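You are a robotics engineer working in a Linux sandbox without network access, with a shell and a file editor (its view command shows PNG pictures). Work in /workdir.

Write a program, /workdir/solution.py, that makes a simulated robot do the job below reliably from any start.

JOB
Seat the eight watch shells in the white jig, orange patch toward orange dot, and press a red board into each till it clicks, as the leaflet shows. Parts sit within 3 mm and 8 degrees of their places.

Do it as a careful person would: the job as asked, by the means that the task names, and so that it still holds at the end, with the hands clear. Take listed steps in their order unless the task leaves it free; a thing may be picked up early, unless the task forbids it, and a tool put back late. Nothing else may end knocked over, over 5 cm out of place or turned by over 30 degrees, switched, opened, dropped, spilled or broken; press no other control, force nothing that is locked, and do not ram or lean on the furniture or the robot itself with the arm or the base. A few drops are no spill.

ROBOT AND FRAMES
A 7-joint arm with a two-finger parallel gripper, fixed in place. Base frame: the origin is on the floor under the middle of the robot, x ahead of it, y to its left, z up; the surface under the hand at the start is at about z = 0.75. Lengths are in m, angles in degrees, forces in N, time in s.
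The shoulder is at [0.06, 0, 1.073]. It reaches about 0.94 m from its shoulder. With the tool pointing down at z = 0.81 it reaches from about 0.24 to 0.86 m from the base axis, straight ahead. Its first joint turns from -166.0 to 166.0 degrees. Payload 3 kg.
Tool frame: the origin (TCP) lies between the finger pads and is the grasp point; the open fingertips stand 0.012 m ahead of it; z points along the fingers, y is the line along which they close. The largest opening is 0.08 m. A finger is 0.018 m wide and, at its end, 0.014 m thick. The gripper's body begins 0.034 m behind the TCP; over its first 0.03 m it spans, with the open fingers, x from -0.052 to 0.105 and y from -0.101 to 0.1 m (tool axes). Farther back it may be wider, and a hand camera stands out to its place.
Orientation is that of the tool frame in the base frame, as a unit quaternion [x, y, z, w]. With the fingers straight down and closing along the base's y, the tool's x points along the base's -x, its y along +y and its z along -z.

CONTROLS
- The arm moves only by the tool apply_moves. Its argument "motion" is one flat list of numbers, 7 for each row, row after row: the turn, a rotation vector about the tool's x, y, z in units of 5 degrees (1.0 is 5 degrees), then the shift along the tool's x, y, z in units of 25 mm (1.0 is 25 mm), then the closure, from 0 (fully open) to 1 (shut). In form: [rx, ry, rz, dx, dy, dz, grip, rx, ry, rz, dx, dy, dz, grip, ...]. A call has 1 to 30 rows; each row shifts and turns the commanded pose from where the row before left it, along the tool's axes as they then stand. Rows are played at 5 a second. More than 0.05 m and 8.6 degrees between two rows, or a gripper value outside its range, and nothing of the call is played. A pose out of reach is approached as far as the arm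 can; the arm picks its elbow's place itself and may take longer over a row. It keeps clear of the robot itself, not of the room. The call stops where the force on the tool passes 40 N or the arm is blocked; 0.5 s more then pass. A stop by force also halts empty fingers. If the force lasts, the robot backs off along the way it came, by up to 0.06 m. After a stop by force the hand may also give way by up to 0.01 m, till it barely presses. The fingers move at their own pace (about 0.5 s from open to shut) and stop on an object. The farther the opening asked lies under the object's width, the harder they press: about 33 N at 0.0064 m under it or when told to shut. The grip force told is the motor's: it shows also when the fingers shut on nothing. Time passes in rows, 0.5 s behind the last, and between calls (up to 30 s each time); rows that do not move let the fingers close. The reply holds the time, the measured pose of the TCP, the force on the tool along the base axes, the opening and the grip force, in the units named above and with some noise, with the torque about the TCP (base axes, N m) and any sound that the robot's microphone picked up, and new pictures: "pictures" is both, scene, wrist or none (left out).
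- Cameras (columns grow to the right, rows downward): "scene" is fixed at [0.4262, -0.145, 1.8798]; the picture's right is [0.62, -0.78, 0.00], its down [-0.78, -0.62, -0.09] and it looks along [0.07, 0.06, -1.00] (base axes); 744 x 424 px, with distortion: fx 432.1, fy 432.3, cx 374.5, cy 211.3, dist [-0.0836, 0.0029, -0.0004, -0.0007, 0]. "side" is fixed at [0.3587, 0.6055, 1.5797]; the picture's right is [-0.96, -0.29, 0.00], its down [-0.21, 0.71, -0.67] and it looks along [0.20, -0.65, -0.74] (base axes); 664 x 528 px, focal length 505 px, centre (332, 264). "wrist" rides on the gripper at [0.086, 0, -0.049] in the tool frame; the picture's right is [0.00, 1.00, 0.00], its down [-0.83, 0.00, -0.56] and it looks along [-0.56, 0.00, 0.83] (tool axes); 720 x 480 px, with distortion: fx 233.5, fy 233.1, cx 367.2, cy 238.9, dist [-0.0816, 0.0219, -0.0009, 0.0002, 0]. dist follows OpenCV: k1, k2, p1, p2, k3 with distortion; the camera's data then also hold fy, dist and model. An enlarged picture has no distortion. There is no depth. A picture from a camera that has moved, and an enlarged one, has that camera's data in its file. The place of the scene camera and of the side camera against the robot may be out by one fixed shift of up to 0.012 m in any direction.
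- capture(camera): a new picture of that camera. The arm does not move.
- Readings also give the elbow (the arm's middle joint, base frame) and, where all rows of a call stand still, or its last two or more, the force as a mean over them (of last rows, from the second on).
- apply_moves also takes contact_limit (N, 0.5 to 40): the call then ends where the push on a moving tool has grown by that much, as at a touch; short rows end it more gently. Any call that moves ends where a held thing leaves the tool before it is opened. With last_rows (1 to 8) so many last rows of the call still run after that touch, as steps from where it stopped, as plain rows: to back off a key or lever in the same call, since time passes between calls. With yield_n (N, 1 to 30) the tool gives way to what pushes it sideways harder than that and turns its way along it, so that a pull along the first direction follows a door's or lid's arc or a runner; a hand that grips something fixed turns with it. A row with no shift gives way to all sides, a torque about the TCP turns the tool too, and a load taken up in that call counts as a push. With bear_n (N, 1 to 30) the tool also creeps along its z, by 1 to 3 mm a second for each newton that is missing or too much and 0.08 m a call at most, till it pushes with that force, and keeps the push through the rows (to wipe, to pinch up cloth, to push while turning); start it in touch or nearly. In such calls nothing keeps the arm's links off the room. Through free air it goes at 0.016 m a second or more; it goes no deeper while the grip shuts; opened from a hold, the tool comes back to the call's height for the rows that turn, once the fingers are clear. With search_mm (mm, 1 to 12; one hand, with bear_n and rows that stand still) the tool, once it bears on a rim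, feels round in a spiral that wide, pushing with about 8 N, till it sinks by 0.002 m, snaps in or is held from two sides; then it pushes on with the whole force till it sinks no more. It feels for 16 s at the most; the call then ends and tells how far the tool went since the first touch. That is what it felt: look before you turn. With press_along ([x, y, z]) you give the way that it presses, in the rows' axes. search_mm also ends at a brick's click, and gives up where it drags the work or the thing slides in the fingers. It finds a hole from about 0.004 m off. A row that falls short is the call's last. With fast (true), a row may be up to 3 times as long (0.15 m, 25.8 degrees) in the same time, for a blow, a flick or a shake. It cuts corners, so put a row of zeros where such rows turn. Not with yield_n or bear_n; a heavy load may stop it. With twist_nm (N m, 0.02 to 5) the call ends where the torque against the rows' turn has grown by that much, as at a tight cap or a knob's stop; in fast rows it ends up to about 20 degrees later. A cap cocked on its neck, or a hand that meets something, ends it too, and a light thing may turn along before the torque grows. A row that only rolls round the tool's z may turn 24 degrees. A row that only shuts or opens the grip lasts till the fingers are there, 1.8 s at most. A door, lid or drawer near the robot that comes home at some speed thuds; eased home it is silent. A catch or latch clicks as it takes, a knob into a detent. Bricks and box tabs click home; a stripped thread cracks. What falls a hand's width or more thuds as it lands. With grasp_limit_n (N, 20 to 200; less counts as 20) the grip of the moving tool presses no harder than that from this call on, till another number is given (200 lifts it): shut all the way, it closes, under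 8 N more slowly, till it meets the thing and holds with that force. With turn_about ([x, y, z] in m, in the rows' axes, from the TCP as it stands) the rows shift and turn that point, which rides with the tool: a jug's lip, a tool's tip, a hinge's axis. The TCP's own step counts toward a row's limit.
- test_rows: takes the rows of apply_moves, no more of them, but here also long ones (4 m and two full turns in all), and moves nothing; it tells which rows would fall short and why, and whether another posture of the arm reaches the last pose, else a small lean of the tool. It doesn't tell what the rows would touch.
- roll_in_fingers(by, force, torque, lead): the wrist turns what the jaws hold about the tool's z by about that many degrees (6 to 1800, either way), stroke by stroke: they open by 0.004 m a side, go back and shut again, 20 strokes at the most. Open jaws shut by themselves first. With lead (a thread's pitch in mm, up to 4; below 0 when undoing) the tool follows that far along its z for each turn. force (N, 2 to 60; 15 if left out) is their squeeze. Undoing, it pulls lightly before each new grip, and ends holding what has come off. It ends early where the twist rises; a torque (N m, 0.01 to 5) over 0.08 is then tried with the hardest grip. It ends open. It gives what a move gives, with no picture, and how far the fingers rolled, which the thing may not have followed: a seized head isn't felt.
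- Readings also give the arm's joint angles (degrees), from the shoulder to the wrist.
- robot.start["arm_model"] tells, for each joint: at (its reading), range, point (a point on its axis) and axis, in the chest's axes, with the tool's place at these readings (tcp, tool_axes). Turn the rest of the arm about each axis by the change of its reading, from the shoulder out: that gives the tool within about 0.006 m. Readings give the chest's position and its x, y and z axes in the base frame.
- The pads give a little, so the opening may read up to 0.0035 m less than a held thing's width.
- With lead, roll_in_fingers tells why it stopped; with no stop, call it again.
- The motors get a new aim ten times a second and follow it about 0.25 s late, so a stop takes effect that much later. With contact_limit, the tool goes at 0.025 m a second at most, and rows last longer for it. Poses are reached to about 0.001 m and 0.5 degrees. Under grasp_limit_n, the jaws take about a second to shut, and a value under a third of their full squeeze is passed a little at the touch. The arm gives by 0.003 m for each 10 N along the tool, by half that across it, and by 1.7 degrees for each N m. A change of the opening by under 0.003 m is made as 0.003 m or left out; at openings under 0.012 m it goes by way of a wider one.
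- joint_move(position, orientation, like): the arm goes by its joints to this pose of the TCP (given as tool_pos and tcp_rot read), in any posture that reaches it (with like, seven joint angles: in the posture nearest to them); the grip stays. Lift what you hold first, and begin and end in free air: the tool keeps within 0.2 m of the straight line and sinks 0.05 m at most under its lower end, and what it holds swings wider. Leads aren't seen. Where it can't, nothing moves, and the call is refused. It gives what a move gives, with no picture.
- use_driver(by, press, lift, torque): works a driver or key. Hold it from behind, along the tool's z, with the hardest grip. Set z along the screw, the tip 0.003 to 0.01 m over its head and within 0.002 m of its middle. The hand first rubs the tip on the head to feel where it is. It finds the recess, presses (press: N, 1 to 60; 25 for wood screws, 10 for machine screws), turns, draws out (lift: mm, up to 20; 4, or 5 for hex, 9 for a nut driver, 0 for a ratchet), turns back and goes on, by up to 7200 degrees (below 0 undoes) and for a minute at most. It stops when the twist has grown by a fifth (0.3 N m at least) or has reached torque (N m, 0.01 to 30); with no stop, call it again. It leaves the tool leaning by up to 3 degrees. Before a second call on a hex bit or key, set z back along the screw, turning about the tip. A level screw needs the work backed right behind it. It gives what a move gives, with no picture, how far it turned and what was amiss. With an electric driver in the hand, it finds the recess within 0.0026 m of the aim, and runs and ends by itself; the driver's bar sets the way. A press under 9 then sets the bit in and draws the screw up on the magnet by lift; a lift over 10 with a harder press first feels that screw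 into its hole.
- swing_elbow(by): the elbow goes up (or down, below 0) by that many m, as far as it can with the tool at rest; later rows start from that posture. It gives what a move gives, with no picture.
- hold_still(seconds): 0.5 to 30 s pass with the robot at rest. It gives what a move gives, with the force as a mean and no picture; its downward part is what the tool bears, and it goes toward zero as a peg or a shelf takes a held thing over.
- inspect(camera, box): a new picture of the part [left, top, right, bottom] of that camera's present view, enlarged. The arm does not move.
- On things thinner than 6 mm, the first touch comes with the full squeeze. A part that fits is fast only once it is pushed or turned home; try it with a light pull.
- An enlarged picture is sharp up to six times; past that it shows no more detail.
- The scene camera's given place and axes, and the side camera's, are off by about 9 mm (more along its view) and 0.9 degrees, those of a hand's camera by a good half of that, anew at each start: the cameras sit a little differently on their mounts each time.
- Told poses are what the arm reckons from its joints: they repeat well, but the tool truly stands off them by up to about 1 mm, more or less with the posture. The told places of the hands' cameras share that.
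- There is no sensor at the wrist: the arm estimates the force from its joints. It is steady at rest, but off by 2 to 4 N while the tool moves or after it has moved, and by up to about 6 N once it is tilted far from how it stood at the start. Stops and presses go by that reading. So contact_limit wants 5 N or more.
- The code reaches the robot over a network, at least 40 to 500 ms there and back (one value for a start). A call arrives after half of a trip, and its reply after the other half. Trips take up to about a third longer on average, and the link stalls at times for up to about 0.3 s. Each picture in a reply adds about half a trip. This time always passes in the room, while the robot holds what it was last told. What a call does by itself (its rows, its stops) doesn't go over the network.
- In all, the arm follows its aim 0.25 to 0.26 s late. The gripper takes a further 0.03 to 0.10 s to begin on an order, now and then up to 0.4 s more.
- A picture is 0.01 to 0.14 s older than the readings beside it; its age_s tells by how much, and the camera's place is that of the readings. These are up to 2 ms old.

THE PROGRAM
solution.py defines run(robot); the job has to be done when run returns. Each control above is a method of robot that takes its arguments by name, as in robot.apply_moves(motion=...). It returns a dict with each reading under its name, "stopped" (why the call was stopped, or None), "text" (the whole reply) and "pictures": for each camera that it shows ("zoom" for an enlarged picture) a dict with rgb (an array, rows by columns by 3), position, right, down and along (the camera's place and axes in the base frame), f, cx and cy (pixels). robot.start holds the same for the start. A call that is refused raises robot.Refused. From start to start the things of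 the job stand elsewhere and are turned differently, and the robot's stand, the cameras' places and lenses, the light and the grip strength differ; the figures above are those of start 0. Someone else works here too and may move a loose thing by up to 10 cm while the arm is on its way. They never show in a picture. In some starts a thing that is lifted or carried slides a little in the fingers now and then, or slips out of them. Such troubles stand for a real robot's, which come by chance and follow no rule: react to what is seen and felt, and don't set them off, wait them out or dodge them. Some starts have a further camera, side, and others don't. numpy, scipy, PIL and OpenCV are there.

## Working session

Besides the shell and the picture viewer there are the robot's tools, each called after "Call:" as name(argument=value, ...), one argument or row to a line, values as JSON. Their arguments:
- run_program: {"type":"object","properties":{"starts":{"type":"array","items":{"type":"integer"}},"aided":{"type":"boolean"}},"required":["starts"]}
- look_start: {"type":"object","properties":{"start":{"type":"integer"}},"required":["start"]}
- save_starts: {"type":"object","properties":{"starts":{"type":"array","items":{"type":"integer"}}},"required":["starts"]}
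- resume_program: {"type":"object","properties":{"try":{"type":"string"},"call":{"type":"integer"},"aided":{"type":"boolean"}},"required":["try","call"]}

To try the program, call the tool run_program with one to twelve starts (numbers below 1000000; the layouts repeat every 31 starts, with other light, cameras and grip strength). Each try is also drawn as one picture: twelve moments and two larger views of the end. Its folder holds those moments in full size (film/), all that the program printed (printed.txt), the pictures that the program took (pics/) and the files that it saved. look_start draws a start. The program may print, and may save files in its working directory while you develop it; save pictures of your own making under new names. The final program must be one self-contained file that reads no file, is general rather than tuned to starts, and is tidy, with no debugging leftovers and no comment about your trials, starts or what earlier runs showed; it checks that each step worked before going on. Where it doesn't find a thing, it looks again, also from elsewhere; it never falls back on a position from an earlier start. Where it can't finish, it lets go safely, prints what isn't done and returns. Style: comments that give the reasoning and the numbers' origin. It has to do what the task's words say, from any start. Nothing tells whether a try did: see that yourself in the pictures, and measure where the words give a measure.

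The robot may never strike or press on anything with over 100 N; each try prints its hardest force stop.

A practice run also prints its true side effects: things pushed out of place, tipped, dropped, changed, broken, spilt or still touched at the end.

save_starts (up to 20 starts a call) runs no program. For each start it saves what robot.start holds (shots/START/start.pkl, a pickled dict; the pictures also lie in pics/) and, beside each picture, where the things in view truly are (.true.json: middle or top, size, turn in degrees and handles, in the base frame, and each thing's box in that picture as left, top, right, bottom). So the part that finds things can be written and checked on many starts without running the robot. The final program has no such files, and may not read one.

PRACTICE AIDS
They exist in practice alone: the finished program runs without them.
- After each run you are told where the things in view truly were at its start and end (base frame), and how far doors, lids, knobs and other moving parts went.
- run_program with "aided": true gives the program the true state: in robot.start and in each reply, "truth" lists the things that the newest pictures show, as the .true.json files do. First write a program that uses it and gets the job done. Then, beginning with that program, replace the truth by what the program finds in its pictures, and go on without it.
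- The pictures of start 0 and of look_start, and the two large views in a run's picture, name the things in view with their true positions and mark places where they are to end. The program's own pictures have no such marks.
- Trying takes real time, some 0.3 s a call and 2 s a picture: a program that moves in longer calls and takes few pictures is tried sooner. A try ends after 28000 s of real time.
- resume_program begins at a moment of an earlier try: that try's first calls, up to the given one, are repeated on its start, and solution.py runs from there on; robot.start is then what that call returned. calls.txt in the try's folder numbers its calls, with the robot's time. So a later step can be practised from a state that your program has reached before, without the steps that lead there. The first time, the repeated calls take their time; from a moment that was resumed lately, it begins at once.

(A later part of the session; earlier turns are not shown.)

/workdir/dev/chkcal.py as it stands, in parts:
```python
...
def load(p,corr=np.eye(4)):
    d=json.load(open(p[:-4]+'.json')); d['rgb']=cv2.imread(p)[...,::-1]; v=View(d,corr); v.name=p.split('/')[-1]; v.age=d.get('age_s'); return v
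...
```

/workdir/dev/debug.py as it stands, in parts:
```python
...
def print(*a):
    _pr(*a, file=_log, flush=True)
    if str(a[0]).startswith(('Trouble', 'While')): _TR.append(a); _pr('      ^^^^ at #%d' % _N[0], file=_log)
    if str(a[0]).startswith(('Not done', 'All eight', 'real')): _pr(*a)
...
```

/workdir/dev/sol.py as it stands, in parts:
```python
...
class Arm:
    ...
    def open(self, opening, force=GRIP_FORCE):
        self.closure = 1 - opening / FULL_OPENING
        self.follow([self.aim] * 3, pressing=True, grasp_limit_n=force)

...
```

View /workdir/runs/068_start455/film.png

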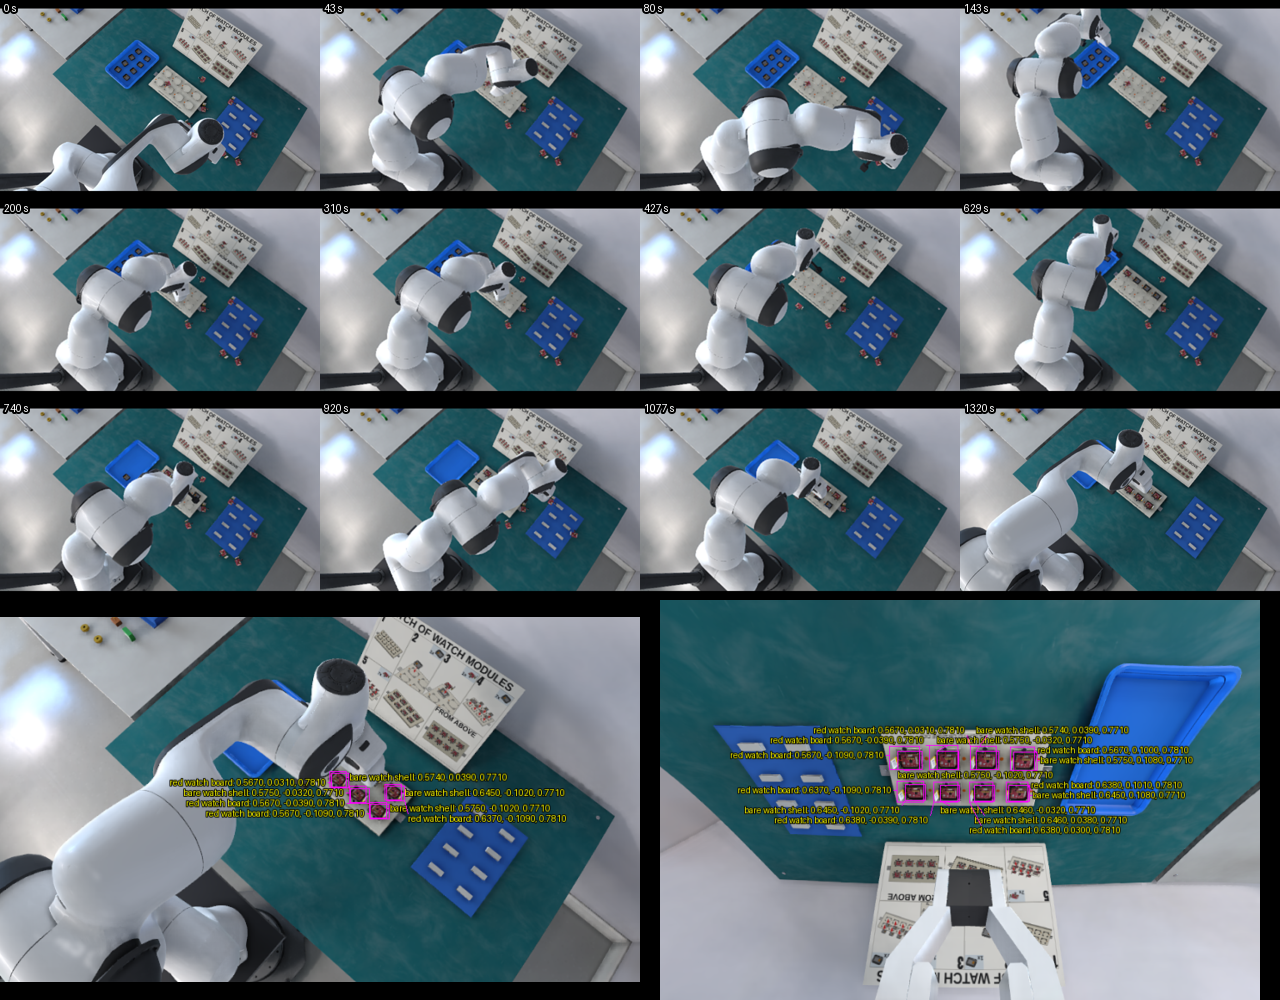

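Call:
run_program(
  starts=[415,539,570,601,632,663,461,462,463,464,465,466],
)

```text
start 415: the program ran to its end; ended at 1582 s after 993 calls; force stops 0; side effects: none; picture: runs/069_start415/film.png
truly, at the start (base frame, m): bare watch shell middle [0.454, 0.31, 0.759], turned -86.0 degrees; bare watch shell middle [0.449, 0.236, 0.759], turned -93.0 degrees; bare watch shell middle [0.51, 0.306, 0.759], turned 76.0 degrees; bare watch shell middle [0.505, 0.232, 0.759], turned -96.0 degrees; bare watch shell middle [0.566, 0.303, 0.759], turned -104.0 degrees; bare watch shell middle [0.561, 0.229, 0.759], turned 90.0 degrees; bare watch shell middle [0.622, 0.299, 0.759], turned -95.0 degrees; bare watch shell middle [0.617, 0.226, 0.759], turned -84.0 degrees; red watch board middle [0.482, -0.362, 0.761], turned -91.0 degrees; red watch board middle [0.586, -0.11, 0.773], turned -169.0 degrees; red watch board middle [0.45, -0.058, 0.761], turned -41.0 degrees; red watch board middle [0.739, -0.496, 0.761], turned 3.0 degrees; red watch board middle [0.639, -0.499, 0.762], turned -23.0 degrees; red watch board middle [0.854, -0.324, 0.761], turned -171.0 degrees; red watch board middle [0.828, -0.389, 0.761], turned 75.0 degrees; red watch board middle [0.696, -0.337, 0.773], turned 123.0 degrees
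truly, at the end (base frame, m): bare watch shell middle [0.575, 0.058, 0.771], turned -91.0 degrees; bare watch shell middle [0.576, -0.152, 0.771], turned -90.0 degrees; bare watch shell middle [0.645, -0.152, 0.771], turned -90.0 degrees; bare watch shell middle [0.576, -0.012, 0.771], turned -90.0 degrees; bare watch shell middle [0.645, -0.012, 0.771], turned -90.0 degrees; bare watch shell middle [0.646, -0.082, 0.771], turned -90.0 degrees; bare watch shell middle [0.576, -0.082, 0.771], turned -90.0 degrees; bare watch shell middle [0.645, 0.058, 0.771], turned -90.0 degrees; red watch board middle [0.638, -0.089, 0.781], turned -90.0 degrees; red watch board middle [0.637, -0.02, 0.781], turned -90.0 degrees; red watch board middle [0.638, 0.051, 0.781], turned -90.0 degrees; red watch board middle [0.568, -0.09, 0.781], turned -90.0 degrees; red watch board middle [0.567, 0.051, 0.781], turned -92.0 degrees; red watch board middle [0.912, -0.383, 0.761], turned -154.0 degrees; red watch board middle [0.568, -0.02, 0.781], turned -90.0 degrees; red watch board middle [0.638, -0.16, 0.781], turned -91.0 degrees
Trouble: the board is no longer where it was.
Trouble: no loose board is to be seen.
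Trouble: no grip reaches the board at [ 0.92 -0.39  0.75].
Trouble: no grip reaches the board at [ 0.92 -0.39  0.75].
Trouble: no loose board is to be seen.
Trouble: no grip reaches the board at [ 0.92 -0.39  0.75].
Trouble: no grip reaches the board at [ 0.92 -0.39  0.75].
Not done: board in nest 8

start 539: the program ran to its end; ended at 1430 s after 949 calls; force stops 1, the hardest at 45 N; side effects: none; picture: runs/069_start539/film.png
truly, at the start (base frame, m): bare watch shell middle [0.454, 0.31, 0.759], turned -86.0 degrees; bare watch shell middle [0.449, 0.236, 0.759], turned -93.0 degrees; bare watch shell middle [0.51, 0.306, 0.759], turned 76.0 degrees; bare watch shell middle [0.505, 0.232, 0.759], turned -96.0 degrees; bare watch shell middle [0.566, 0.303, 0.759], turned -104.0 degrees; bare watch shell middle [0.561, 0.229, 0.759], turned 90.0 degrees; bare watch shell middle [0.622, 0.299, 0.759], turned -95.0 degrees; bare watch shell middle [0.617, 0.226, 0.759], turned -84.0 degrees; red watch board middle [0.482, -0.362, 0.761], turned -91.0 degrees; red watch board middle [0.586, -0.11, 0.773], turned -169.0 degrees; red watch board middle [0.45, -0.058, 0.761], turned -41.0 degrees; red watch board middle [0.739, -0.496, 0.761], turned 3.0 degrees; red watch board middle [0.639, -0.499, 0.762], turned -23.0 degrees; red watch board middle [0.854, -0.324, 0.761], turned -171.0 degrees; red watch board middle [0.828, -0.389, 0.761], turned 75.0 degrees; red watch board middle [0.696, -0.337, 0.773], turned 123.0 degrees
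truly, at the end (base frame, m): bare watch shell middle [0.576, -0.011, 0.771], turned -90.0 degrees; bare watch shell middle [0.574, -0.152, 0.771], turned -90.0 degrees; bare watch shell middle [0.575, -0.082, 0.771], turned -90.0 degrees; bare watch shell middle [0.576, 0.058, 0.771], turned -90.0 degrees; bare watch shell middle [0.645, -0.012, 0.771], turned -90.0 degrees; bare watch shell middle [0.645, -0.083, 0.771], turned -90.0 degrees; bare watch shell middle [0.646, -0.152, 0.771], turned -90.0 degrees; bare watch shell middle [0.645, 0.058, 0.771], turned -90.0 degrees; red watch board middle [0.637, -0.09, 0.781], turned -91.0 degrees; red watch board middle [0.638, -0.019, 0.781], turned -91.0 degrees; red watch board middle [0.638, 0.05, 0.781], turned -90.0 degrees; red watch board middle [0.567, -0.159, 0.781], turned -90.0 degrees; red watch board middle [0.568, -0.019, 0.781], turned -90.0 degrees; red watch board middle [0.568, 0.05, 0.781], turned -89.0 degrees; red watch board middle [0.568, -0.09, 0.781], turned -90.0 degrees; red watch board middle [0.638, -0.159, 0.781], turned -90.0 degrees
All eight shells are seated, and each board has clicked home.

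start 570: the program ran to its end; ended at 1409 s after 935 calls; force stops 0; side effects: none; picture: runs/069_start570/film.png
truly, at the start (base frame, m): bare watch shell middle [0.454, 0.31, 0.759], turned -86.0 degrees; bare watch shell middle [0.449, 0.236, 0.759], turned -93.0 degrees; bare watch shell middle [0.51, 0.306, 0.759], turned 76.0 degrees; bare watch shell middle [0.505, 0.232, 0.759], turned -96.0 degrees; bare watch shell middle [0.566, 0.303, 0.759], turned -104.0 degrees; bare watch shell middle [0.561, 0.229, 0.759], turned 90.0 degrees; bare watch shell middle [0.622, 0.299, 0.759], turned -95.0 degrees; bare watch shell middle [0.617, 0.226, 0.759], turned -84.0 degrees; red watch board middle [0.482, -0.362, 0.761], turned -91.0 degrees; red watch board middle [0.586, -0.11, 0.773], turned -169.0 degrees; red watch board middle [0.45, -0.058, 0.761], turned -41.0 degrees; red watch board middle [0.739, -0.496, 0.761], turned 3.0 degrees; red watch board middle [0.639, -0.499, 0.762], turned -23.0 degrees; red watch board middle [0.854, -0.324, 0.761], turned -171.0 degrees; red watch board middle [0.828, -0.389, 0.761], turned 75.0 degrees; red watch board middle [0.696, -0.337, 0.773], turned 123.0 degrees
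truly, at the end (base frame, m): bare watch shell middle [0.576, -0.012, 0.771], turned -90.0 degrees; bare watch shell middle [0.575, -0.152, 0.771], turned -89.0 degrees; bare watch shell middle [0.645, -0.152, 0.771], turned -90.0 degrees; bare watch shell middle [0.576, -0.082, 0.771], turned -90.0 degrees; bare watch shell middle [0.645, -0.013, 0.771], turned -90.0 degrees; bare watch shell middle [0.645, -0.081, 0.771], turned -90.0 degrees; bare watch shell middle [0.576, 0.059, 0.771], turned -90.0 degrees; bare watch shell middle [0.646, 0.058, 0.771], turned -90.0 degrees; red watch board middle [0.638, -0.089, 0.781], turned -90.0 degrees; red watch board middle [0.637, -0.02, 0.781], turned -90.0 degrees; red watch board middle [0.638, 0.05, 0.781], turned -90.0 degrees; red watch board middle [0.568, -0.16, 0.781], turned -90.0 degrees; red watch board middle [0.568, -0.02, 0.781], turned -90.0 degrees; red watch board middle [0.568, 0.051, 0.781], turned -90.0 degrees; red watch board middle [0.568, -0.089, 0.781], turned -90.0 degrees; red watch board middle [0.638, -0.159, 0.781], turned -90.0 degrees
All eight shells are seated, and each board has clicked home.

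start 601: the program ran to its end; ended at 1649 s after 1060 calls; force stops 1, the hardest at 40 N; side effects: none; picture: runs/069_start601/film.png
truly, at the start (base frame, m): bare watch shell middle [0.454, 0.31, 0.759], turned -86.0 degrees; bare watch shell middle [0.449, 0.236, 0.759], turned -93.0 degrees; bare watch shell middle [0.51, 0.306, 0.759], turned 76.0 degrees; bare watch shell middle [0.505, 0.232, 0.759], turned -96.0 degrees; bare watch shell middle [0.566, 0.303, 0.759], turned -104.0 degrees; bare watch shell middle [0.561, 0.229, 0.759], turned 90.0 degrees; bare watch shell middle [0.622, 0.299, 0.759], turned -95.0 degrees; bare watch shell middle [0.617, 0.226, 0.759], turned -84.0 degrees; red watch board middle [0.482, -0.362, 0.761], turned -91.0 degrees; red watch board middle [0.586, -0.11, 0.773], turned -169.0 degrees; red watch board middle [0.45, -0.058, 0.761], turned -41.0 degrees; red watch board middle [0.739, -0.496, 0.761], turned 3.0 degrees; red watch board middle [0.639, -0.499, 0.762], turned -23.0 degrees; red watch board middle [0.854, -0.324, 0.761], turned -171.0 degrees; red watch board middle [0.828, -0.389, 0.761], turned 75.0 degrees; red watch board middle [0.696, -0.337, 0.773], turned 123.0 degrees
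truly, at the end (base frame, m): bare watch shell middle [0.575, 0.058, 0.771], turned -90.0 degrees; bare watch shell middle [0.576, -0.153, 0.771], turned -90.0 degrees; bare watch shell middle [0.645, -0.153, 0.771], turned -90.0 degrees; bare watch shell middle [0.576, -0.013, 0.771], turned -90.0 degrees; bare watch shell middle [0.645, -0.012, 0.771], turned -90.0 degrees; bare watch shell middle [0.645, -0.082, 0.771], turned -90.0 degrees; bare watch shell middle [0.575, -0.082, 0.771], turned -90.0 degrees; bare watch shell middle [0.645, 0.058, 0.771], turned -90.0 degrees; red watch board middle [0.637, -0.09, 0.781], turned -90.0 degrees; red watch board middle [0.638, -0.019, 0.781], turned -90.0 degrees; red watch board middle [0.637, 0.051, 0.781], turned -92.0 degrees; red watch board middle [0.568, -0.16, 0.781], turned -90.0 degrees; red watch board middle [0.568, -0.02, 0.781], turned -90.0 degrees; red watch board middle [0.568, 0.051, 0.781], turned -90.0 degrees; red watch board middle [0.568, -0.09, 0.781], turned -90.0 degrees; red watch board middle [0.637, -0.16, 0.781], turned -90.0 degrees
Trouble: the shell isn't free in its nest.
All eight shells are seated, and each board has clicked home.

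start 632: the program ran to its end; ended at 1840 s after 944 calls; force stops 1, the hardest at 40 N; side effects: none; picture: runs/069_start632/film.png
truly, at the start (base frame, m): bare watch shell middle [0.454, 0.31, 0.759], turned -86.0 degrees; bare watch shell middle [0.449, 0.236, 0.759], turned -93.0 degrees; bare watch shell middle [0.51, 0.306, 0.759], turned 76.0 degrees; bare watch shell middle [0.505, 0.232, 0.759], turned -96.0 degrees; bare watch shell middle [0.566, 0.303, 0.759], turned -104.0 degrees; bare watch shell middle [0.561, 0.229, 0.759], turned 90.0 degrees; bare watch shell middle [0.622, 0.299, 0.759], turned -95.0 degrees; bare watch shell middle [0.617, 0.226, 0.759], turned -84.0 degrees; red watch board middle [0.482, -0.362, 0.761], turned -91.0 degrees; red watch board middle [0.586, -0.11, 0.773], turned -169.0 degrees; red watch board middle [0.45, -0.058, 0.761], turned -41.0 degrees; red watch board middle [0.739, -0.496, 0.761], turned 3.0 degrees; red watch board middle [0.639, -0.499, 0.762], turned -23.0 degrees; red watch board middle [0.854, -0.324, 0.761], turned -171.0 degrees; red watch board middle [0.828, -0.389, 0.761], turned 75.0 degrees; red watch board middle [0.696, -0.337, 0.773], turned 123.0 degrees
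truly, at the end (base frame, m): bare watch shell middle [0.576, 0.058, 0.771], turned -90.0 degrees; bare watch shell middle [0.575, -0.153, 0.771], turned -90.0 degrees; bare watch shell middle [0.645, -0.153, 0.771], turned -90.0 degrees; bare watch shell middle [0.575, -0.012, 0.771], turned -90.0 degrees; bare watch shell middle [0.645, -0.012, 0.771], turned -89.0 degrees; bare watch shell middle [0.645, -0.082, 0.771], turned -90.0 degrees; bare watch shell middle [0.576, -0.082, 0.771], turned -90.0 degrees; bare watch shell middle [0.646, 0.058, 0.771], turned -90.0 degrees; red watch board middle [0.638, 0.051, 0.781], turned -90.0 degrees; red watch board middle [0.637, -0.089, 0.781], turned -90.0 degrees; red watch board middle [0.637, -0.019, 0.781], turned -90.0 degrees; red watch board middle [0.568, -0.16, 0.781], turned -89.0 degrees; red watch board middle [0.567, -0.02, 0.781], turned -90.0 degrees; red watch board middle [0.568, 0.051, 0.781], turned -90.0 degrees; red watch board middle [0.568, -0.089, 0.781], turned -89.0 degrees; red watch board middle [0.638, -0.16, 0.781], turned -90.0 degrees
Trouble: the board is no longer where it was.
All eight shells are seated, and each board has clicked home.

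start 663: the program ran to its end; ended at 1564 s after 954 calls; force stops 0; side effects: none; picture: runs/069_start663/film.png
truly, at the start (base frame, m): bare watch shell middle [0.454, 0.31, 0.759], turned -86.0 degrees; bare watch shell middle [0.449, 0.236, 0.759], turned -93.0 degrees; bare watch shell middle [0.51, 0.306, 0.759], turned 76.0 degrees; bare watch shell middle [0.505, 0.232, 0.759], turned -96.0 degrees; bare watch shell middle [0.566, 0.303, 0.759], turned -104.0 degrees; bare watch shell middle [0.561, 0.229, 0.759], turned 90.0 degrees; bare watch shell middle [0.622, 0.299, 0.759], turned -95.0 degrees; bare watch shell middle [0.617, 0.226, 0.759], turned -84.0 degrees; red watch board middle [0.482, -0.362, 0.761], turned -91.0 degrees; red watch board middle [0.586, -0.11, 0.773], turned -169.0 degrees; red watch board middle [0.45, -0.058, 0.761], turned -41.0 degrees; red watch board middle [0.739, -0.496, 0.761], turned 3.0 degrees; red watch board middle [0.639, -0.499, 0.762], turned -23.0 degrees; red watch board middle [0.854, -0.324, 0.761], turned -171.0 degrees; red watch board middle [0.828, -0.389, 0.761], turned 75.0 degrees; red watch board middle [0.696, -0.337, 0.773], turned 123.0 degrees
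truly, at the end (base frame, m): bare watch shell middle [0.575, -0.082, 0.771], turned -90.0 degrees; bare watch shell middle [0.575, -0.152, 0.771], turned -91.0 degrees; bare watch shell middle [0.574, -0.012, 0.771], turned -90.0 degrees; bare watch shell middle [0.576, 0.059, 0.771], turned -90.0 degrees; bare watch shell middle [0.645, -0.012, 0.771], turned -89.0 degrees; bare watch shell middle [0.645, -0.082, 0.771], turned -89.0 degrees; bare watch shell middle [0.646, -0.152, 0.771], turned -90.0 degrees; bare watch shell middle [0.645, 0.057, 0.771], turned -90.0 degrees; red watch board middle [0.638, -0.089, 0.781], turned -90.0 degrees; red watch board middle [0.637, -0.02, 0.781], turned -90.0 degrees; red watch board middle [0.637, 0.05, 0.781], turned -91.0 degrees; red watch board middle [0.567, -0.159, 0.781], turned -90.0 degrees; red watch board middle [0.567, -0.02, 0.781], turned -90.0 degrees; red watch board middle [0.568, 0.051, 0.781], turned -90.0 degrees; red watch board middle [0.568, -0.089, 0.781], turned -90.0 degrees; red watch board middle [0.638, -0.159, 0.781], turned -89.0 degrees
All eight shells are seated, and each board has clicked home.

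start 461: the program ran to its end; ended at 981 s after 586 calls; force stops 0; side effects: none; picture: runs/069_start461/film.png
truly, at the start (base frame, m): bare watch shell middle [0.085, 0.682, 0.759], turned -33.0 degrees; bare watch shell middle [0.141, 0.634, 0.759], turned -40.0 degrees; bare watch shell middle [0.121, 0.725, 0.759], turned 129.0 degrees; bare watch shell middle [0.177, 0.677, 0.759], turned -43.0 degrees; bare watch shell middle [0.157, 0.767, 0.759], turned -51.0 degrees; bare watch shell middle [0.214, 0.72, 0.759], turned 143.0 degrees; bare watch shell middle [0.193, 0.81, 0.759], turned -42.0 degrees; bare watch shell middle [0.25, 0.762, 0.759], turned -31.0 degrees; red watch board middle [0.85, 0.264, 0.761], turned -128.0 degrees; red watch board middle [0.71, 0.177, 0.765], turned 121.0 degrees; red watch board middle [0.594, 0.279, 0.765], turned 140.0 degrees; red watch board middle [0.65, 0.551, 0.761], turned -125.0 degrees; red watch board middle [0.617, 0.434, 0.761], turned 49.0 degrees; red watch board middle [0.541, 0.365, 0.765], turned -66.0 degrees; red watch board middle [0.517, 0.582, 0.772], turned 135.0 degrees; red watch board middle [0.795, 0.336, 0.769], turned 95.0 degrees
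truly, at the end (base frame, m): bare watch shell middle [0.366, 0.59, 0.771], turned -45.0 degrees; bare watch shell middle [0.514, 0.539, 0.771], turned -45.0 degrees; bare watch shell middle [0.563, 0.49, 0.771], turned -45.0 degrees; bare watch shell middle [0.465, 0.589, 0.771], turned -45.0 degrees; bare watch shell middle [0.415, 0.639, 0.771], turned -45.0 degrees; bare watch shell middle [0.415, 0.54, 0.771], turned -45.0 degrees; bare watch shell middle [0.514, 0.441, 0.771], turned -45.0 degrees; bare watch shell middle [0.464, 0.49, 0.771], turned -45.0 degrees; red watch board middle [0.415, 0.529, 0.781], turned -45.0 degrees; red watch board middle [0.563, 0.48, 0.781], turned -45.0 degrees; red watch board middle [0.365, 0.579, 0.781], turned -46.0 degrees; red watch board middle [0.464, 0.579, 0.781], turned -45.0 degrees; red watch board middle [0.415, 0.628, 0.781], turned -45.0 degrees; red watch board middle [0.464, 0.48, 0.781], turned -46.0 degrees; red watch board middle [0.514, 0.529, 0.781], turned -45.0 degrees; red watch board middle [0.514, 0.43, 0.781], turned -46.0 degrees
All eight shells are seated, and each board has clicked home.

start 462: the program ran to its end; ended at 1203 s after 641 calls; force stops 0; side effects: none; picture: runs/069_start462/film.png
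truly, at the start (base frame, m): bare watch shell middle [0.466, -0.407, 0.759], turned -176.0 degrees; bare watch shell middle [0.392, -0.402, 0.759], turned 177.0 degrees; bare watch shell middle [0.462, -0.463, 0.759], turned -14.0 degrees; bare watch shell middle [0.389, -0.458, 0.759], turned 174.0 degrees; bare watch shell middle [0.459, -0.519, 0.759], turned 166.0 degrees; bare watch shell middle [0.385, -0.514, 0.759], turned 0.0 degrees; bare watch shell middle [0.456, -0.575, 0.759], turned 175.0 degrees; bare watch shell middle [0.382, -0.57, 0.759], turned -174.0 degrees; red watch board middle [-0.284, -0.722, 0.761], turned 135.0 degrees; red watch board middle [-0.009, -0.411, 0.761], turned -28.0 degrees; red watch board middle [0.124, -0.656, 0.761], turned -131.0 degrees; red watch board middle [-0.243, -0.585, 0.773], turned 18.0 degrees; red watch board middle [0.088, -0.467, 0.769], turned 82.0 degrees; red watch board middle [-0.38, -0.526, 0.761], turned -85.0 degrees; red watch board middle [-0.258, -0.404, 0.762], turned -174.0 degrees; red watch board middle [0.024, -0.708, 0.761], turned 113.0 degrees
truly, at the end (base frame, m): bare watch shell middle [0.068, -0.525, 0.771], turned -180.0 degrees; bare watch shell middle [0.139, -0.526, 0.771], turned 180.0 degrees; bare watch shell middle [-0.002, -0.526, 0.771], turned 180.0 degrees; bare watch shell middle [0.208, -0.595, 0.771], turned 180.0 degrees; bare watch shell middle [0.138, -0.596, 0.771], turned 180.0 degrees; bare watch shell middle [-0.003, -0.596, 0.771], turned -180.0 degrees; bare watch shell middle [0.209, -0.526, 0.771], turned 180.0 degrees; bare watch shell middle [0.068, -0.595, 0.771], turned 180.0 degrees; red watch board middle [0.131, -0.518, 0.781], turned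 180.0 degrees; red watch board middle [0.201, -0.518, 0.781], turned 180.0 degrees; red watch board middle [0.061, -0.518, 0.781], turned 179.0 degrees; red watch board middle [-0.009, -0.518, 0.781], turned 180.0 degrees; red watch board middle [-0.01, -0.588, 0.781], turned -180.0 degrees; red watch board middle [0.201, -0.588, 0.781], turned 180.0 degrees; red watch board middle [0.06, -0.588, 0.781], turned 180.0 degrees; red watch board middle [0.131, -0.588, 0.781], turned 180.0 degrees
Trouble: stopped in row 5: the held thing left the tool; the commanded pose is now the measured one.
All eight shells are seated, and each board has clicked home.

start 463: the program ran to its end; ended at 1011 s after 569 calls; force stops 0; side effects: none; picture: runs/069_start463/film.png
truly, at the start (base frame, m): bare watch shell middle [0.605, 0.459, 0.759], turned -85.0 degrees; bare watch shell middle [0.602, 0.385, 0.759], turned -92.0 degrees; bare watch shell middle [0.661, 0.457, 0.759], turned 77.0 degrees; bare watch shell middle [0.658, 0.383, 0.759], turned -95.0 degrees; bare watch shell middle [0.717, 0.454, 0.759], turned -103.0 degrees; bare watch shell middle [0.714, 0.38, 0.759], turned 91.0 degrees; bare watch shell middle [0.773, 0.452, 0.759], turned -94.0 degrees; bare watch shell middle [0.77, 0.378, 0.759], turned -83.0 degrees; red watch board middle [0.479, -0.417, 0.761], turned 112.0 degrees; red watch board middle [0.754, -0.115, 0.761], turned -147.0 degrees; red watch board middle [0.639, -0.128, 0.761], turned 68.0 degrees; red watch board middle [0.825, -0.25, 0.761], turned 159.0 degrees; red watch board middle [0.709, -0.016, 0.761], turned 83.0 degrees; red watch board middle [0.615, -0.392, 0.765], turned 11.0 degrees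; red watch board middle [0.455, -0.228, 0.761], turned 138.0 degrees; red watch board middle [0.825, -0.357, 0.761], turned 147.0 degrees
truly, at the end (base frame, m): bare watch shell middle [0.575, 0.158, 0.771], turned -90.0 degrees; bare watch shell middle [0.646, 0.088, 0.771], turned -90.0 degrees; bare watch shell middle [0.645, -0.052, 0.771], turned -90.0 degrees; bare watch shell middle [0.645, 0.157, 0.771], turned -90.0 degrees; bare watch shell middle [0.575, 0.088, 0.771], turned -90.0 degrees; bare watch shell middle [0.646, 0.019, 0.771], turned -90.0 degrees; bare watch shell middle [0.575, -0.052, 0.771], turned -90.0 degrees; bare watch shell middle [0.575, 0.018, 0.771], turned -90.0 degrees; red watch board middle [0.568, 0.081, 0.781], turned -89.0 degrees; red watch board middle [0.638, 0.011, 0.781], turned -90.0 degrees; red watch board middle [0.567, -0.06, 0.781], turned -90.0 degrees; red watch board middle [0.638, 0.08, 0.781], turned -90.0 degrees; red watch board middle [0.638, -0.06, 0.781], turned -89.0 degrees; red watch board middle [0.637, 0.15, 0.781], turned -90.0 degrees; red watch board middle [0.568, 0.01, 0.781], turned -90.0 degrees; red watch board middle [0.568, 0.15, 0.781], turned -90.0 degrees
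All eight shells are seated, and each board has clicked home.

start 464: the program ran to its end; ended at 1126 s after 594 calls; force stops 0; side effects: none; picture: runs/069_start464/film.png
truly, at the start (base frame, m): bare watch shell middle [0.456, 0.691, 0.759], turned -89.0 degrees; bare watch shell middle [0.447, 0.617, 0.759], turned -96.0 degrees; bare watch shell middle [0.512, 0.684, 0.759], turned 72.0 degrees; bare watch shell middle [0.503, 0.611, 0.759], turned -99.0 degrees; bare watch shell middle [0.567, 0.678, 0.759], turned -108.0 degrees; bare watch shell middle [0.558, 0.604, 0.759], turned 87.0 degrees; bare watch shell middle [0.623, 0.671, 0.759], turned -98.0 degrees; bare watch shell middle [0.614, 0.598, 0.759], turned -87.0 degrees; red watch board middle [0.771, 0.279, 0.761], turned 83.0 degrees; red watch board middle [0.461, 0.17, 0.761], turned -11.0 degrees; red watch board middle [0.441, 0.093, 0.761], turned -67.0 degrees; red watch board middle [0.694, -0.065, 0.769], turned 56.0 degrees; red watch board middle [0.667, 0.193, 0.771], turned -158.0 degrees; red watch board middle [0.528, -0.043, 0.77], turned -146.0 degrees; red watch board middle [0.556, 0.175, 0.761], turned 131.0 degrees; red watch board middle [0.825, -0.059, 0.761], turned -151.0 degrees
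truly, at the end (base frame, m): bare watch shell middle [0.645, 0.317, 0.771], turned -90.0 degrees; bare watch shell middle [0.646, 0.389, 0.771], turned -90.0 degrees; bare watch shell middle [0.576, 0.459, 0.771], turned -90.0 degrees; bare watch shell middle [0.645, 0.459, 0.771], turned -90.0 degrees; bare watch shell middle [0.575, 0.318, 0.771], turned -91.0 degrees; bare watch shell middle [0.646, 0.248, 0.771], turned -90.0 degrees; bare watch shell middle [0.575, 0.249, 0.771], turned -90.0 degrees; bare watch shell middle [0.576, 0.389, 0.771], turned -90.0 degrees; red watch board middle [0.568, 0.451, 0.781], turned -90.0 degrees; red watch board middle [0.638, 0.451, 0.781], turned -90.0 degrees; red watch board middle [0.637, 0.31, 0.781], turned -90.0 degrees; red watch board middle [0.567, 0.31, 0.781], turned -90.0 degrees; red watch board middle [0.638, 0.381, 0.781], turned -90.0 degrees; red watch board middle [0.568, 0.241, 0.781], turned -90.0 degrees; red watch board middle [0.568, 0.381, 0.781], turned -90.0 degrees; red watch board middle [0.638, 0.241, 0.781], turned -90.0 degrees
All eight shells are seated, and each board has clicked home.

start 465: the program ran to its end; ended at 857 s after 558 calls; force stops 0; side effects: none; picture: runs/069_start465/film.png
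truly, at the start (base frame, m): bare watch shell middle [0.496, 0.304, 0.759], turned -56.0 degrees; bare watch shell middle [0.529, 0.237, 0.759], turned -63.0 degrees; bare watch shell middle [0.546, 0.329, 0.759], turned 106.0 degrees; bare watch shell middle [0.579, 0.263, 0.759], turned -66.0 degrees; bare watch shell middle [0.596, 0.354, 0.759], turned -74.0 degrees; bare watch shell middle [0.629, 0.288, 0.759], turned 120.0 degrees; bare watch shell middle [0.646, 0.379, 0.759], turned -65.0 degrees; bare watch shell middle [0.679, 0.313, 0.759], turned -54.0 degrees; red watch board middle [0.505, -0.211, 0.765], turned -50.0 degrees; red watch board middle [0.659, -0.528, 0.761], turned 76.0 degrees; red watch board middle [0.708, -0.456, 0.766], turned -17.0 degrees; red watch board middle [0.58, -0.423, 0.771], turned 114.0 degrees; red watch board middle [0.639, -0.185, 0.775], turned 157.0 degrees; red watch board middle [0.552, -0.523, 0.761], turned 18.0 degrees; red watch board middle [0.739, -0.09, 0.761], turned 39.0 degrees; red watch board middle [0.746, -0.268, 0.763], turned 145.0 degrees
truly, at the end (base frame, m): bare watch shell middle [0.646, -0.152, 0.771], turned -90.0 degrees; bare watch shell middle [0.575, -0.012, 0.771], turned -90.0 degrees; bare watch shell middle [0.646, -0.082, 0.771], turned -90.0 degrees; bare watch shell middle [0.575, 0.058, 0.771], turned -90.0 degrees; bare watch shell middle [0.575, -0.082, 0.771], turned -90.0 degrees; bare watch shell middle [0.646, -0.013, 0.771], turned -90.0 degrees; bare watch shell middle [0.574, -0.151, 0.771], turned -90.0 degrees; bare watch shell middle [0.645, 0.058, 0.771], turned -90.0 degrees; red watch board middle [0.568, -0.019, 0.781], turned -90.0 degrees; red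 watch board middle [0.568, 0.051, 0.781], turned -90.0 degrees; red watch board middle [0.568, -0.09, 0.781], turned -90.0 degrees; red watch board middle [0.567, -0.159, 0.781], turned -90.0 degrees; red watch board middle [0.638, 0.051, 0.781], turned -90.0 degrees; red watch board middle [0.638, -0.02, 0.781], turned -90.0 degrees; red watch board middle [0.638, -0.089, 0.781], turned -90.0 degrees; red watch board middle [0.638, -0.16, 0.781], turned -90.0 degrees
All eight shells are seated, and each board has clicked home.

start 466: the program ran to its end; ended at 847 s after 542 calls; force stops 0; side effects: none; picture: runs/069_start466/film.png
truly, at the start (base frame, m): bare watch shell middle [0.542, 0.483, 0.759], turned -106.0 degrees; bare watch shell middle [0.512, 0.415, 0.759], turned -113.0 degrees; bare watch shell middle [0.593, 0.46, 0.759], turned 56.0 degrees; bare watch shell middle [0.563, 0.392, 0.759], turned -116.0 degrees; bare watch shell middle [0.644, 0.438, 0.759], turned -125.0 degrees; bare watch shell middle [0.614, 0.37, 0.759], turned 70.0 degrees; bare watch shell middle [0.695, 0.415, 0.759], turned -115.0 degrees; bare watch shell middle [0.666, 0.347, 0.759], turned -104.0 degrees; red watch board middle [0.472, -0.222, 0.761], turned 15.0 degrees; red watch board middle [0.84, -0.28, 0.761], turned 73.0 degrees; red watch board middle [0.484, -0.009, 0.761], turned -16.0 degrees; red watch board middle [0.636, -0.15, 0.762], turned 78.0 degrees; red watch board middle [0.75, -0.065, 0.761], turned 47.0 degrees; red watch board middle [0.506, -0.103, 0.766], turned -162.0 degrees; red watch board middle [0.743, -0.387, 0.762], turned -15.0 degrees; red watch board middle [0.529, -0.344, 0.77], turned -132.0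 degrees
truly, at the end (base frame, m): bare watch shell middle [0.576, 0.088, 0.771], turned -90.0 degrees; bare watch shell middle [0.575, -0.053, 0.771], turned -90.0 degrees; bare watch shell middle [0.576, 0.019, 0.771], turned -90.0 degrees; bare watch shell middle [0.645, 0.088, 0.771], turned -90.0 degrees; bare watch shell middle [0.645, 0.158, 0.771], turned -90.0 degrees; bare watch shell middle [0.645, -0.053, 0.771], turned -90.0 degrees; bare watch shell middle [0.576, 0.158, 0.771], turned -90.0 degrees; bare watch shell middle [0.645, 0.018, 0.771], turned -90.0 degrees; red watch board middle [0.638, 0.151, 0.781], turned -90.0 degrees; red watch board middle [0.567, -0.06, 0.781], turned -90.0 degrees; red watch board middle [0.568, 0.151, 0.781], turned -91.0 degrees; red watch board middle [0.637, 0.011, 0.781], turned -90.0 degrees; red watch board middle [0.637, 0.08, 0.781], turned -90.0 degrees; red watch board middle [0.568, 0.081, 0.781], turned -90.0 degrees; red watch board middle [0.568, 0.011, 0.781], turned -90.0 degrees; red watch board middle [0.638, -0.06, 0.781], turned -90.0 degrees
All eight shells are seated, and each board has clicked home.
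```

```bash
cd /workdir && cmp solution.py dev/solution_068.py && echo same && ls runs/069_start415 && cat runs/069_start415/printed.txt | tail -40 && wc -l solution.py
```

```text
same
calls.txt
film
film.png
pics
printed.txt
solution.py
Trouble: the board is no longer where it was.
Trouble: no loose board is to be seen.
Trouble: no grip reaches the board at [ 0.92 -0.39  0.75].
Trouble: no grip reaches the board at [ 0.92 -0.39  0.75].
Trouble: no loose board is to be seen.
Trouble: no grip reaches the board at [ 0.92 -0.39  0.75].
Trouble: no grip reaches the board at [ 0.92 -0.39  0.75].
Not done: board in nest 8
1746 solution.py
```

View /workdir/runs/069_start415/film.png

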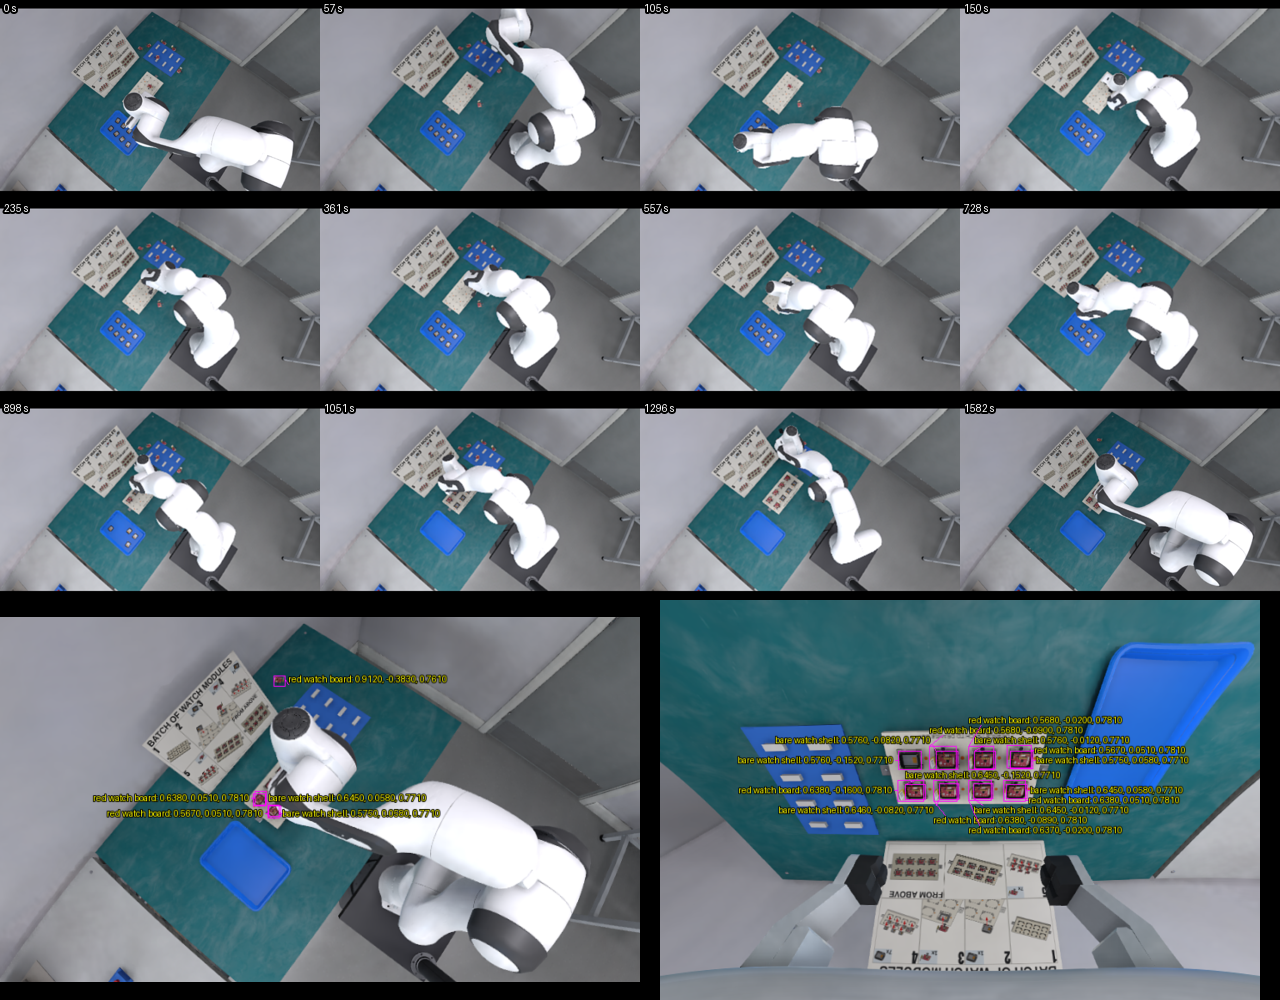

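```bash
cd /workdir && head -c 900 runs/069_start415/calls.txt; echo; wc -l runs/069_start415/calls.txt; ls runs/069_start415/film; ls runs/069_start415/pics | head; ls runs/069_start415/pics | wc -l; ls shots | tr '\n' ' '
```

```text
1 0.9 s capture
2 3.1 s apply_moves
3 3.2 s capture
4 6.5 s apply_moves
5 6.5 s capture
6 10.0 s apply_moves
7 10.1 s capture
8 16.5 s apply_moves
9 16.6 s capture
10 19.3 s apply_moves
11 19.4 s capture
12 24.2 s apply_moves
13 24.3 s capture
14 27.6 s apply_moves
15 27.6 s capture
16 32.7 s apply_moves
17 32.8 s capture
18 35.9 s apply_moves
19 35.9 s capture
20 38.6 s apply_moves
21 38.7 s capture
22 41.0 s apply_moves
23 45.5 s apply_moves
24 45.5 s capture
25 49.8 s apply_moves
26 49.9 s capture
27 56.6 s apply_moves
28 57.6 s apply_moves
29 58.4 s swing_elbow
30 58.5 s capture
31 62.9 s apply_moves
32 64.3 s swing_elbow
33 64.3 s inspect
34 67.8 s apply_moves
35 67.9 s inspect
36 70.1 s apply_moves
37 70.2 s inspect
38 73.3 s apply_moves
39 73.3 s inspect
40 75.8 s apply_moves
41 75.9 s inspect
42 78.4 s apply_moves
43 78.5 s inspect
44 82.8 s apply_moves
45 82.8 s inspect
46 86.1 
993 runs/069_start415/calls.txt
00_0s.png
01_57s.png
02_105s.png
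03_150s.png
04_235s.png
05_361s.png
06_557s.png
07_728s.png
08_898s.png
09_1051s.png
10_1296s.png
11_1582s.png
000_scene.json
000_scene.png
000_side.json
000_side.png
000_wrist.json
000_wrist.png
001_scene.json
001_scene.png
003_wrist.json
003_wrist.png
380
0 1 10 1000 1001 1002 1003 1005 1006 1007 1008 1009 1010 1011 1012 1013 1014 1015 1016 1017 1018 1019 1020 1021 1022 1023 1024 1025 1026 1027 1028 1029 1030 1031 1032 1033 1034 1036 1037 1038 1039 1040 1041 105 11 12 13 136 14 15 167 198 2 229 3 33 39 4 43 5 6 7 74 8 9 
```

Call:
save_starts(
  starts=[415],
)

```text
shots/415: start.pkl, pics/000_scene.true.json, pics/000_wrist.true.json, pics/000_side.true.json
```

```bash
cd /workdir && python3 -c "
import pickle, numpy as np
s=pickle.load(open('shots/415/start.pkl','rb'))
print([k for k in s])
for k in s:
    if 'chest' in k: print(k,s[k])
am=s['arm_model']
print(am)
"
python3 - <<'E'
from PIL import Image
import glob
fs=sorted(glob.glob('/workdir/runs/069_start415/film/*.png'))
ims=[Image.open(f) for f in fs]
print(ims[0].size)
W,H=ims[0].size
box=(int(W*.36),0,int(W*.64),int(H*.42))
w,h=(box[2]-box[0])*2,(box[3]-box[1])*2
out=Image.new('RGB',(w*4,h*3))
for i,im in enumerate(ims): out.paste(im.crop(box).resize((w,h)),((i%4)*w,(i//4)*h))
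out.save('/tmp/415_crop.png'); print(out.size)
E
```

```text
['stopped', 'text', 'time_s', 'tool_pos', 'tcp_rot', 'ft_force', 'moment', 'gripper_width', 'gripper_force', 'joint angles', 'elbow', 'chest position', 'chest axes', 'pictures', 'arm_model']
chest position [0.0001, 0.0001, 1.0731]
chest axes [[1.0, 0.0, 0.0], [0.0, 1.0, 0.0], [0.0, 0.0, 1.0]]
{'at': [11.32, -20.08, 1.04, 147.15, 0.45, 52.94, 12.04], 'range': [[-164.0, 164.0], [-99.0, 99.0], [-164.0, 164.0], [6.0, 174.0], [-164.0, 164.0], [-33.0, 179.0], [-209.0, 119.0]], 'point': [[0.06, 0.0, 0.0], [0.06, 0.0, 0.0], [-0.0464, -0.0213, 0.2968], [0.0293, -0.0046, 0.3251], [0.3775, 0.0702, 0.1595], [0.3775, 0.0702, 0.1595], [0.4635, 0.0886, 0.0525]], 'axis': [[0.0, 0.0, 1.0], [-0.1963, 0.9805, 0.0], [-0.3367, -0.0674, 0.9392], [-0.213, 0.977, -0.0062], [0.7804, 0.1663, -0.6028], [-0.2084, 0.9781, 0.0], [-0.0001, 0.0, -1.0]], 'slides': [False, False, False, False, False, False, False], 'tcp': [0.4635, 0.0886, -0.0475], 'tool_axes': [[-1.0, 0.0002, 0.0001], [0.0002, 1.0, 0.0], [-0.0001, 0.0, -1.0]]}
(640, 400)
(1432, 1008)
```

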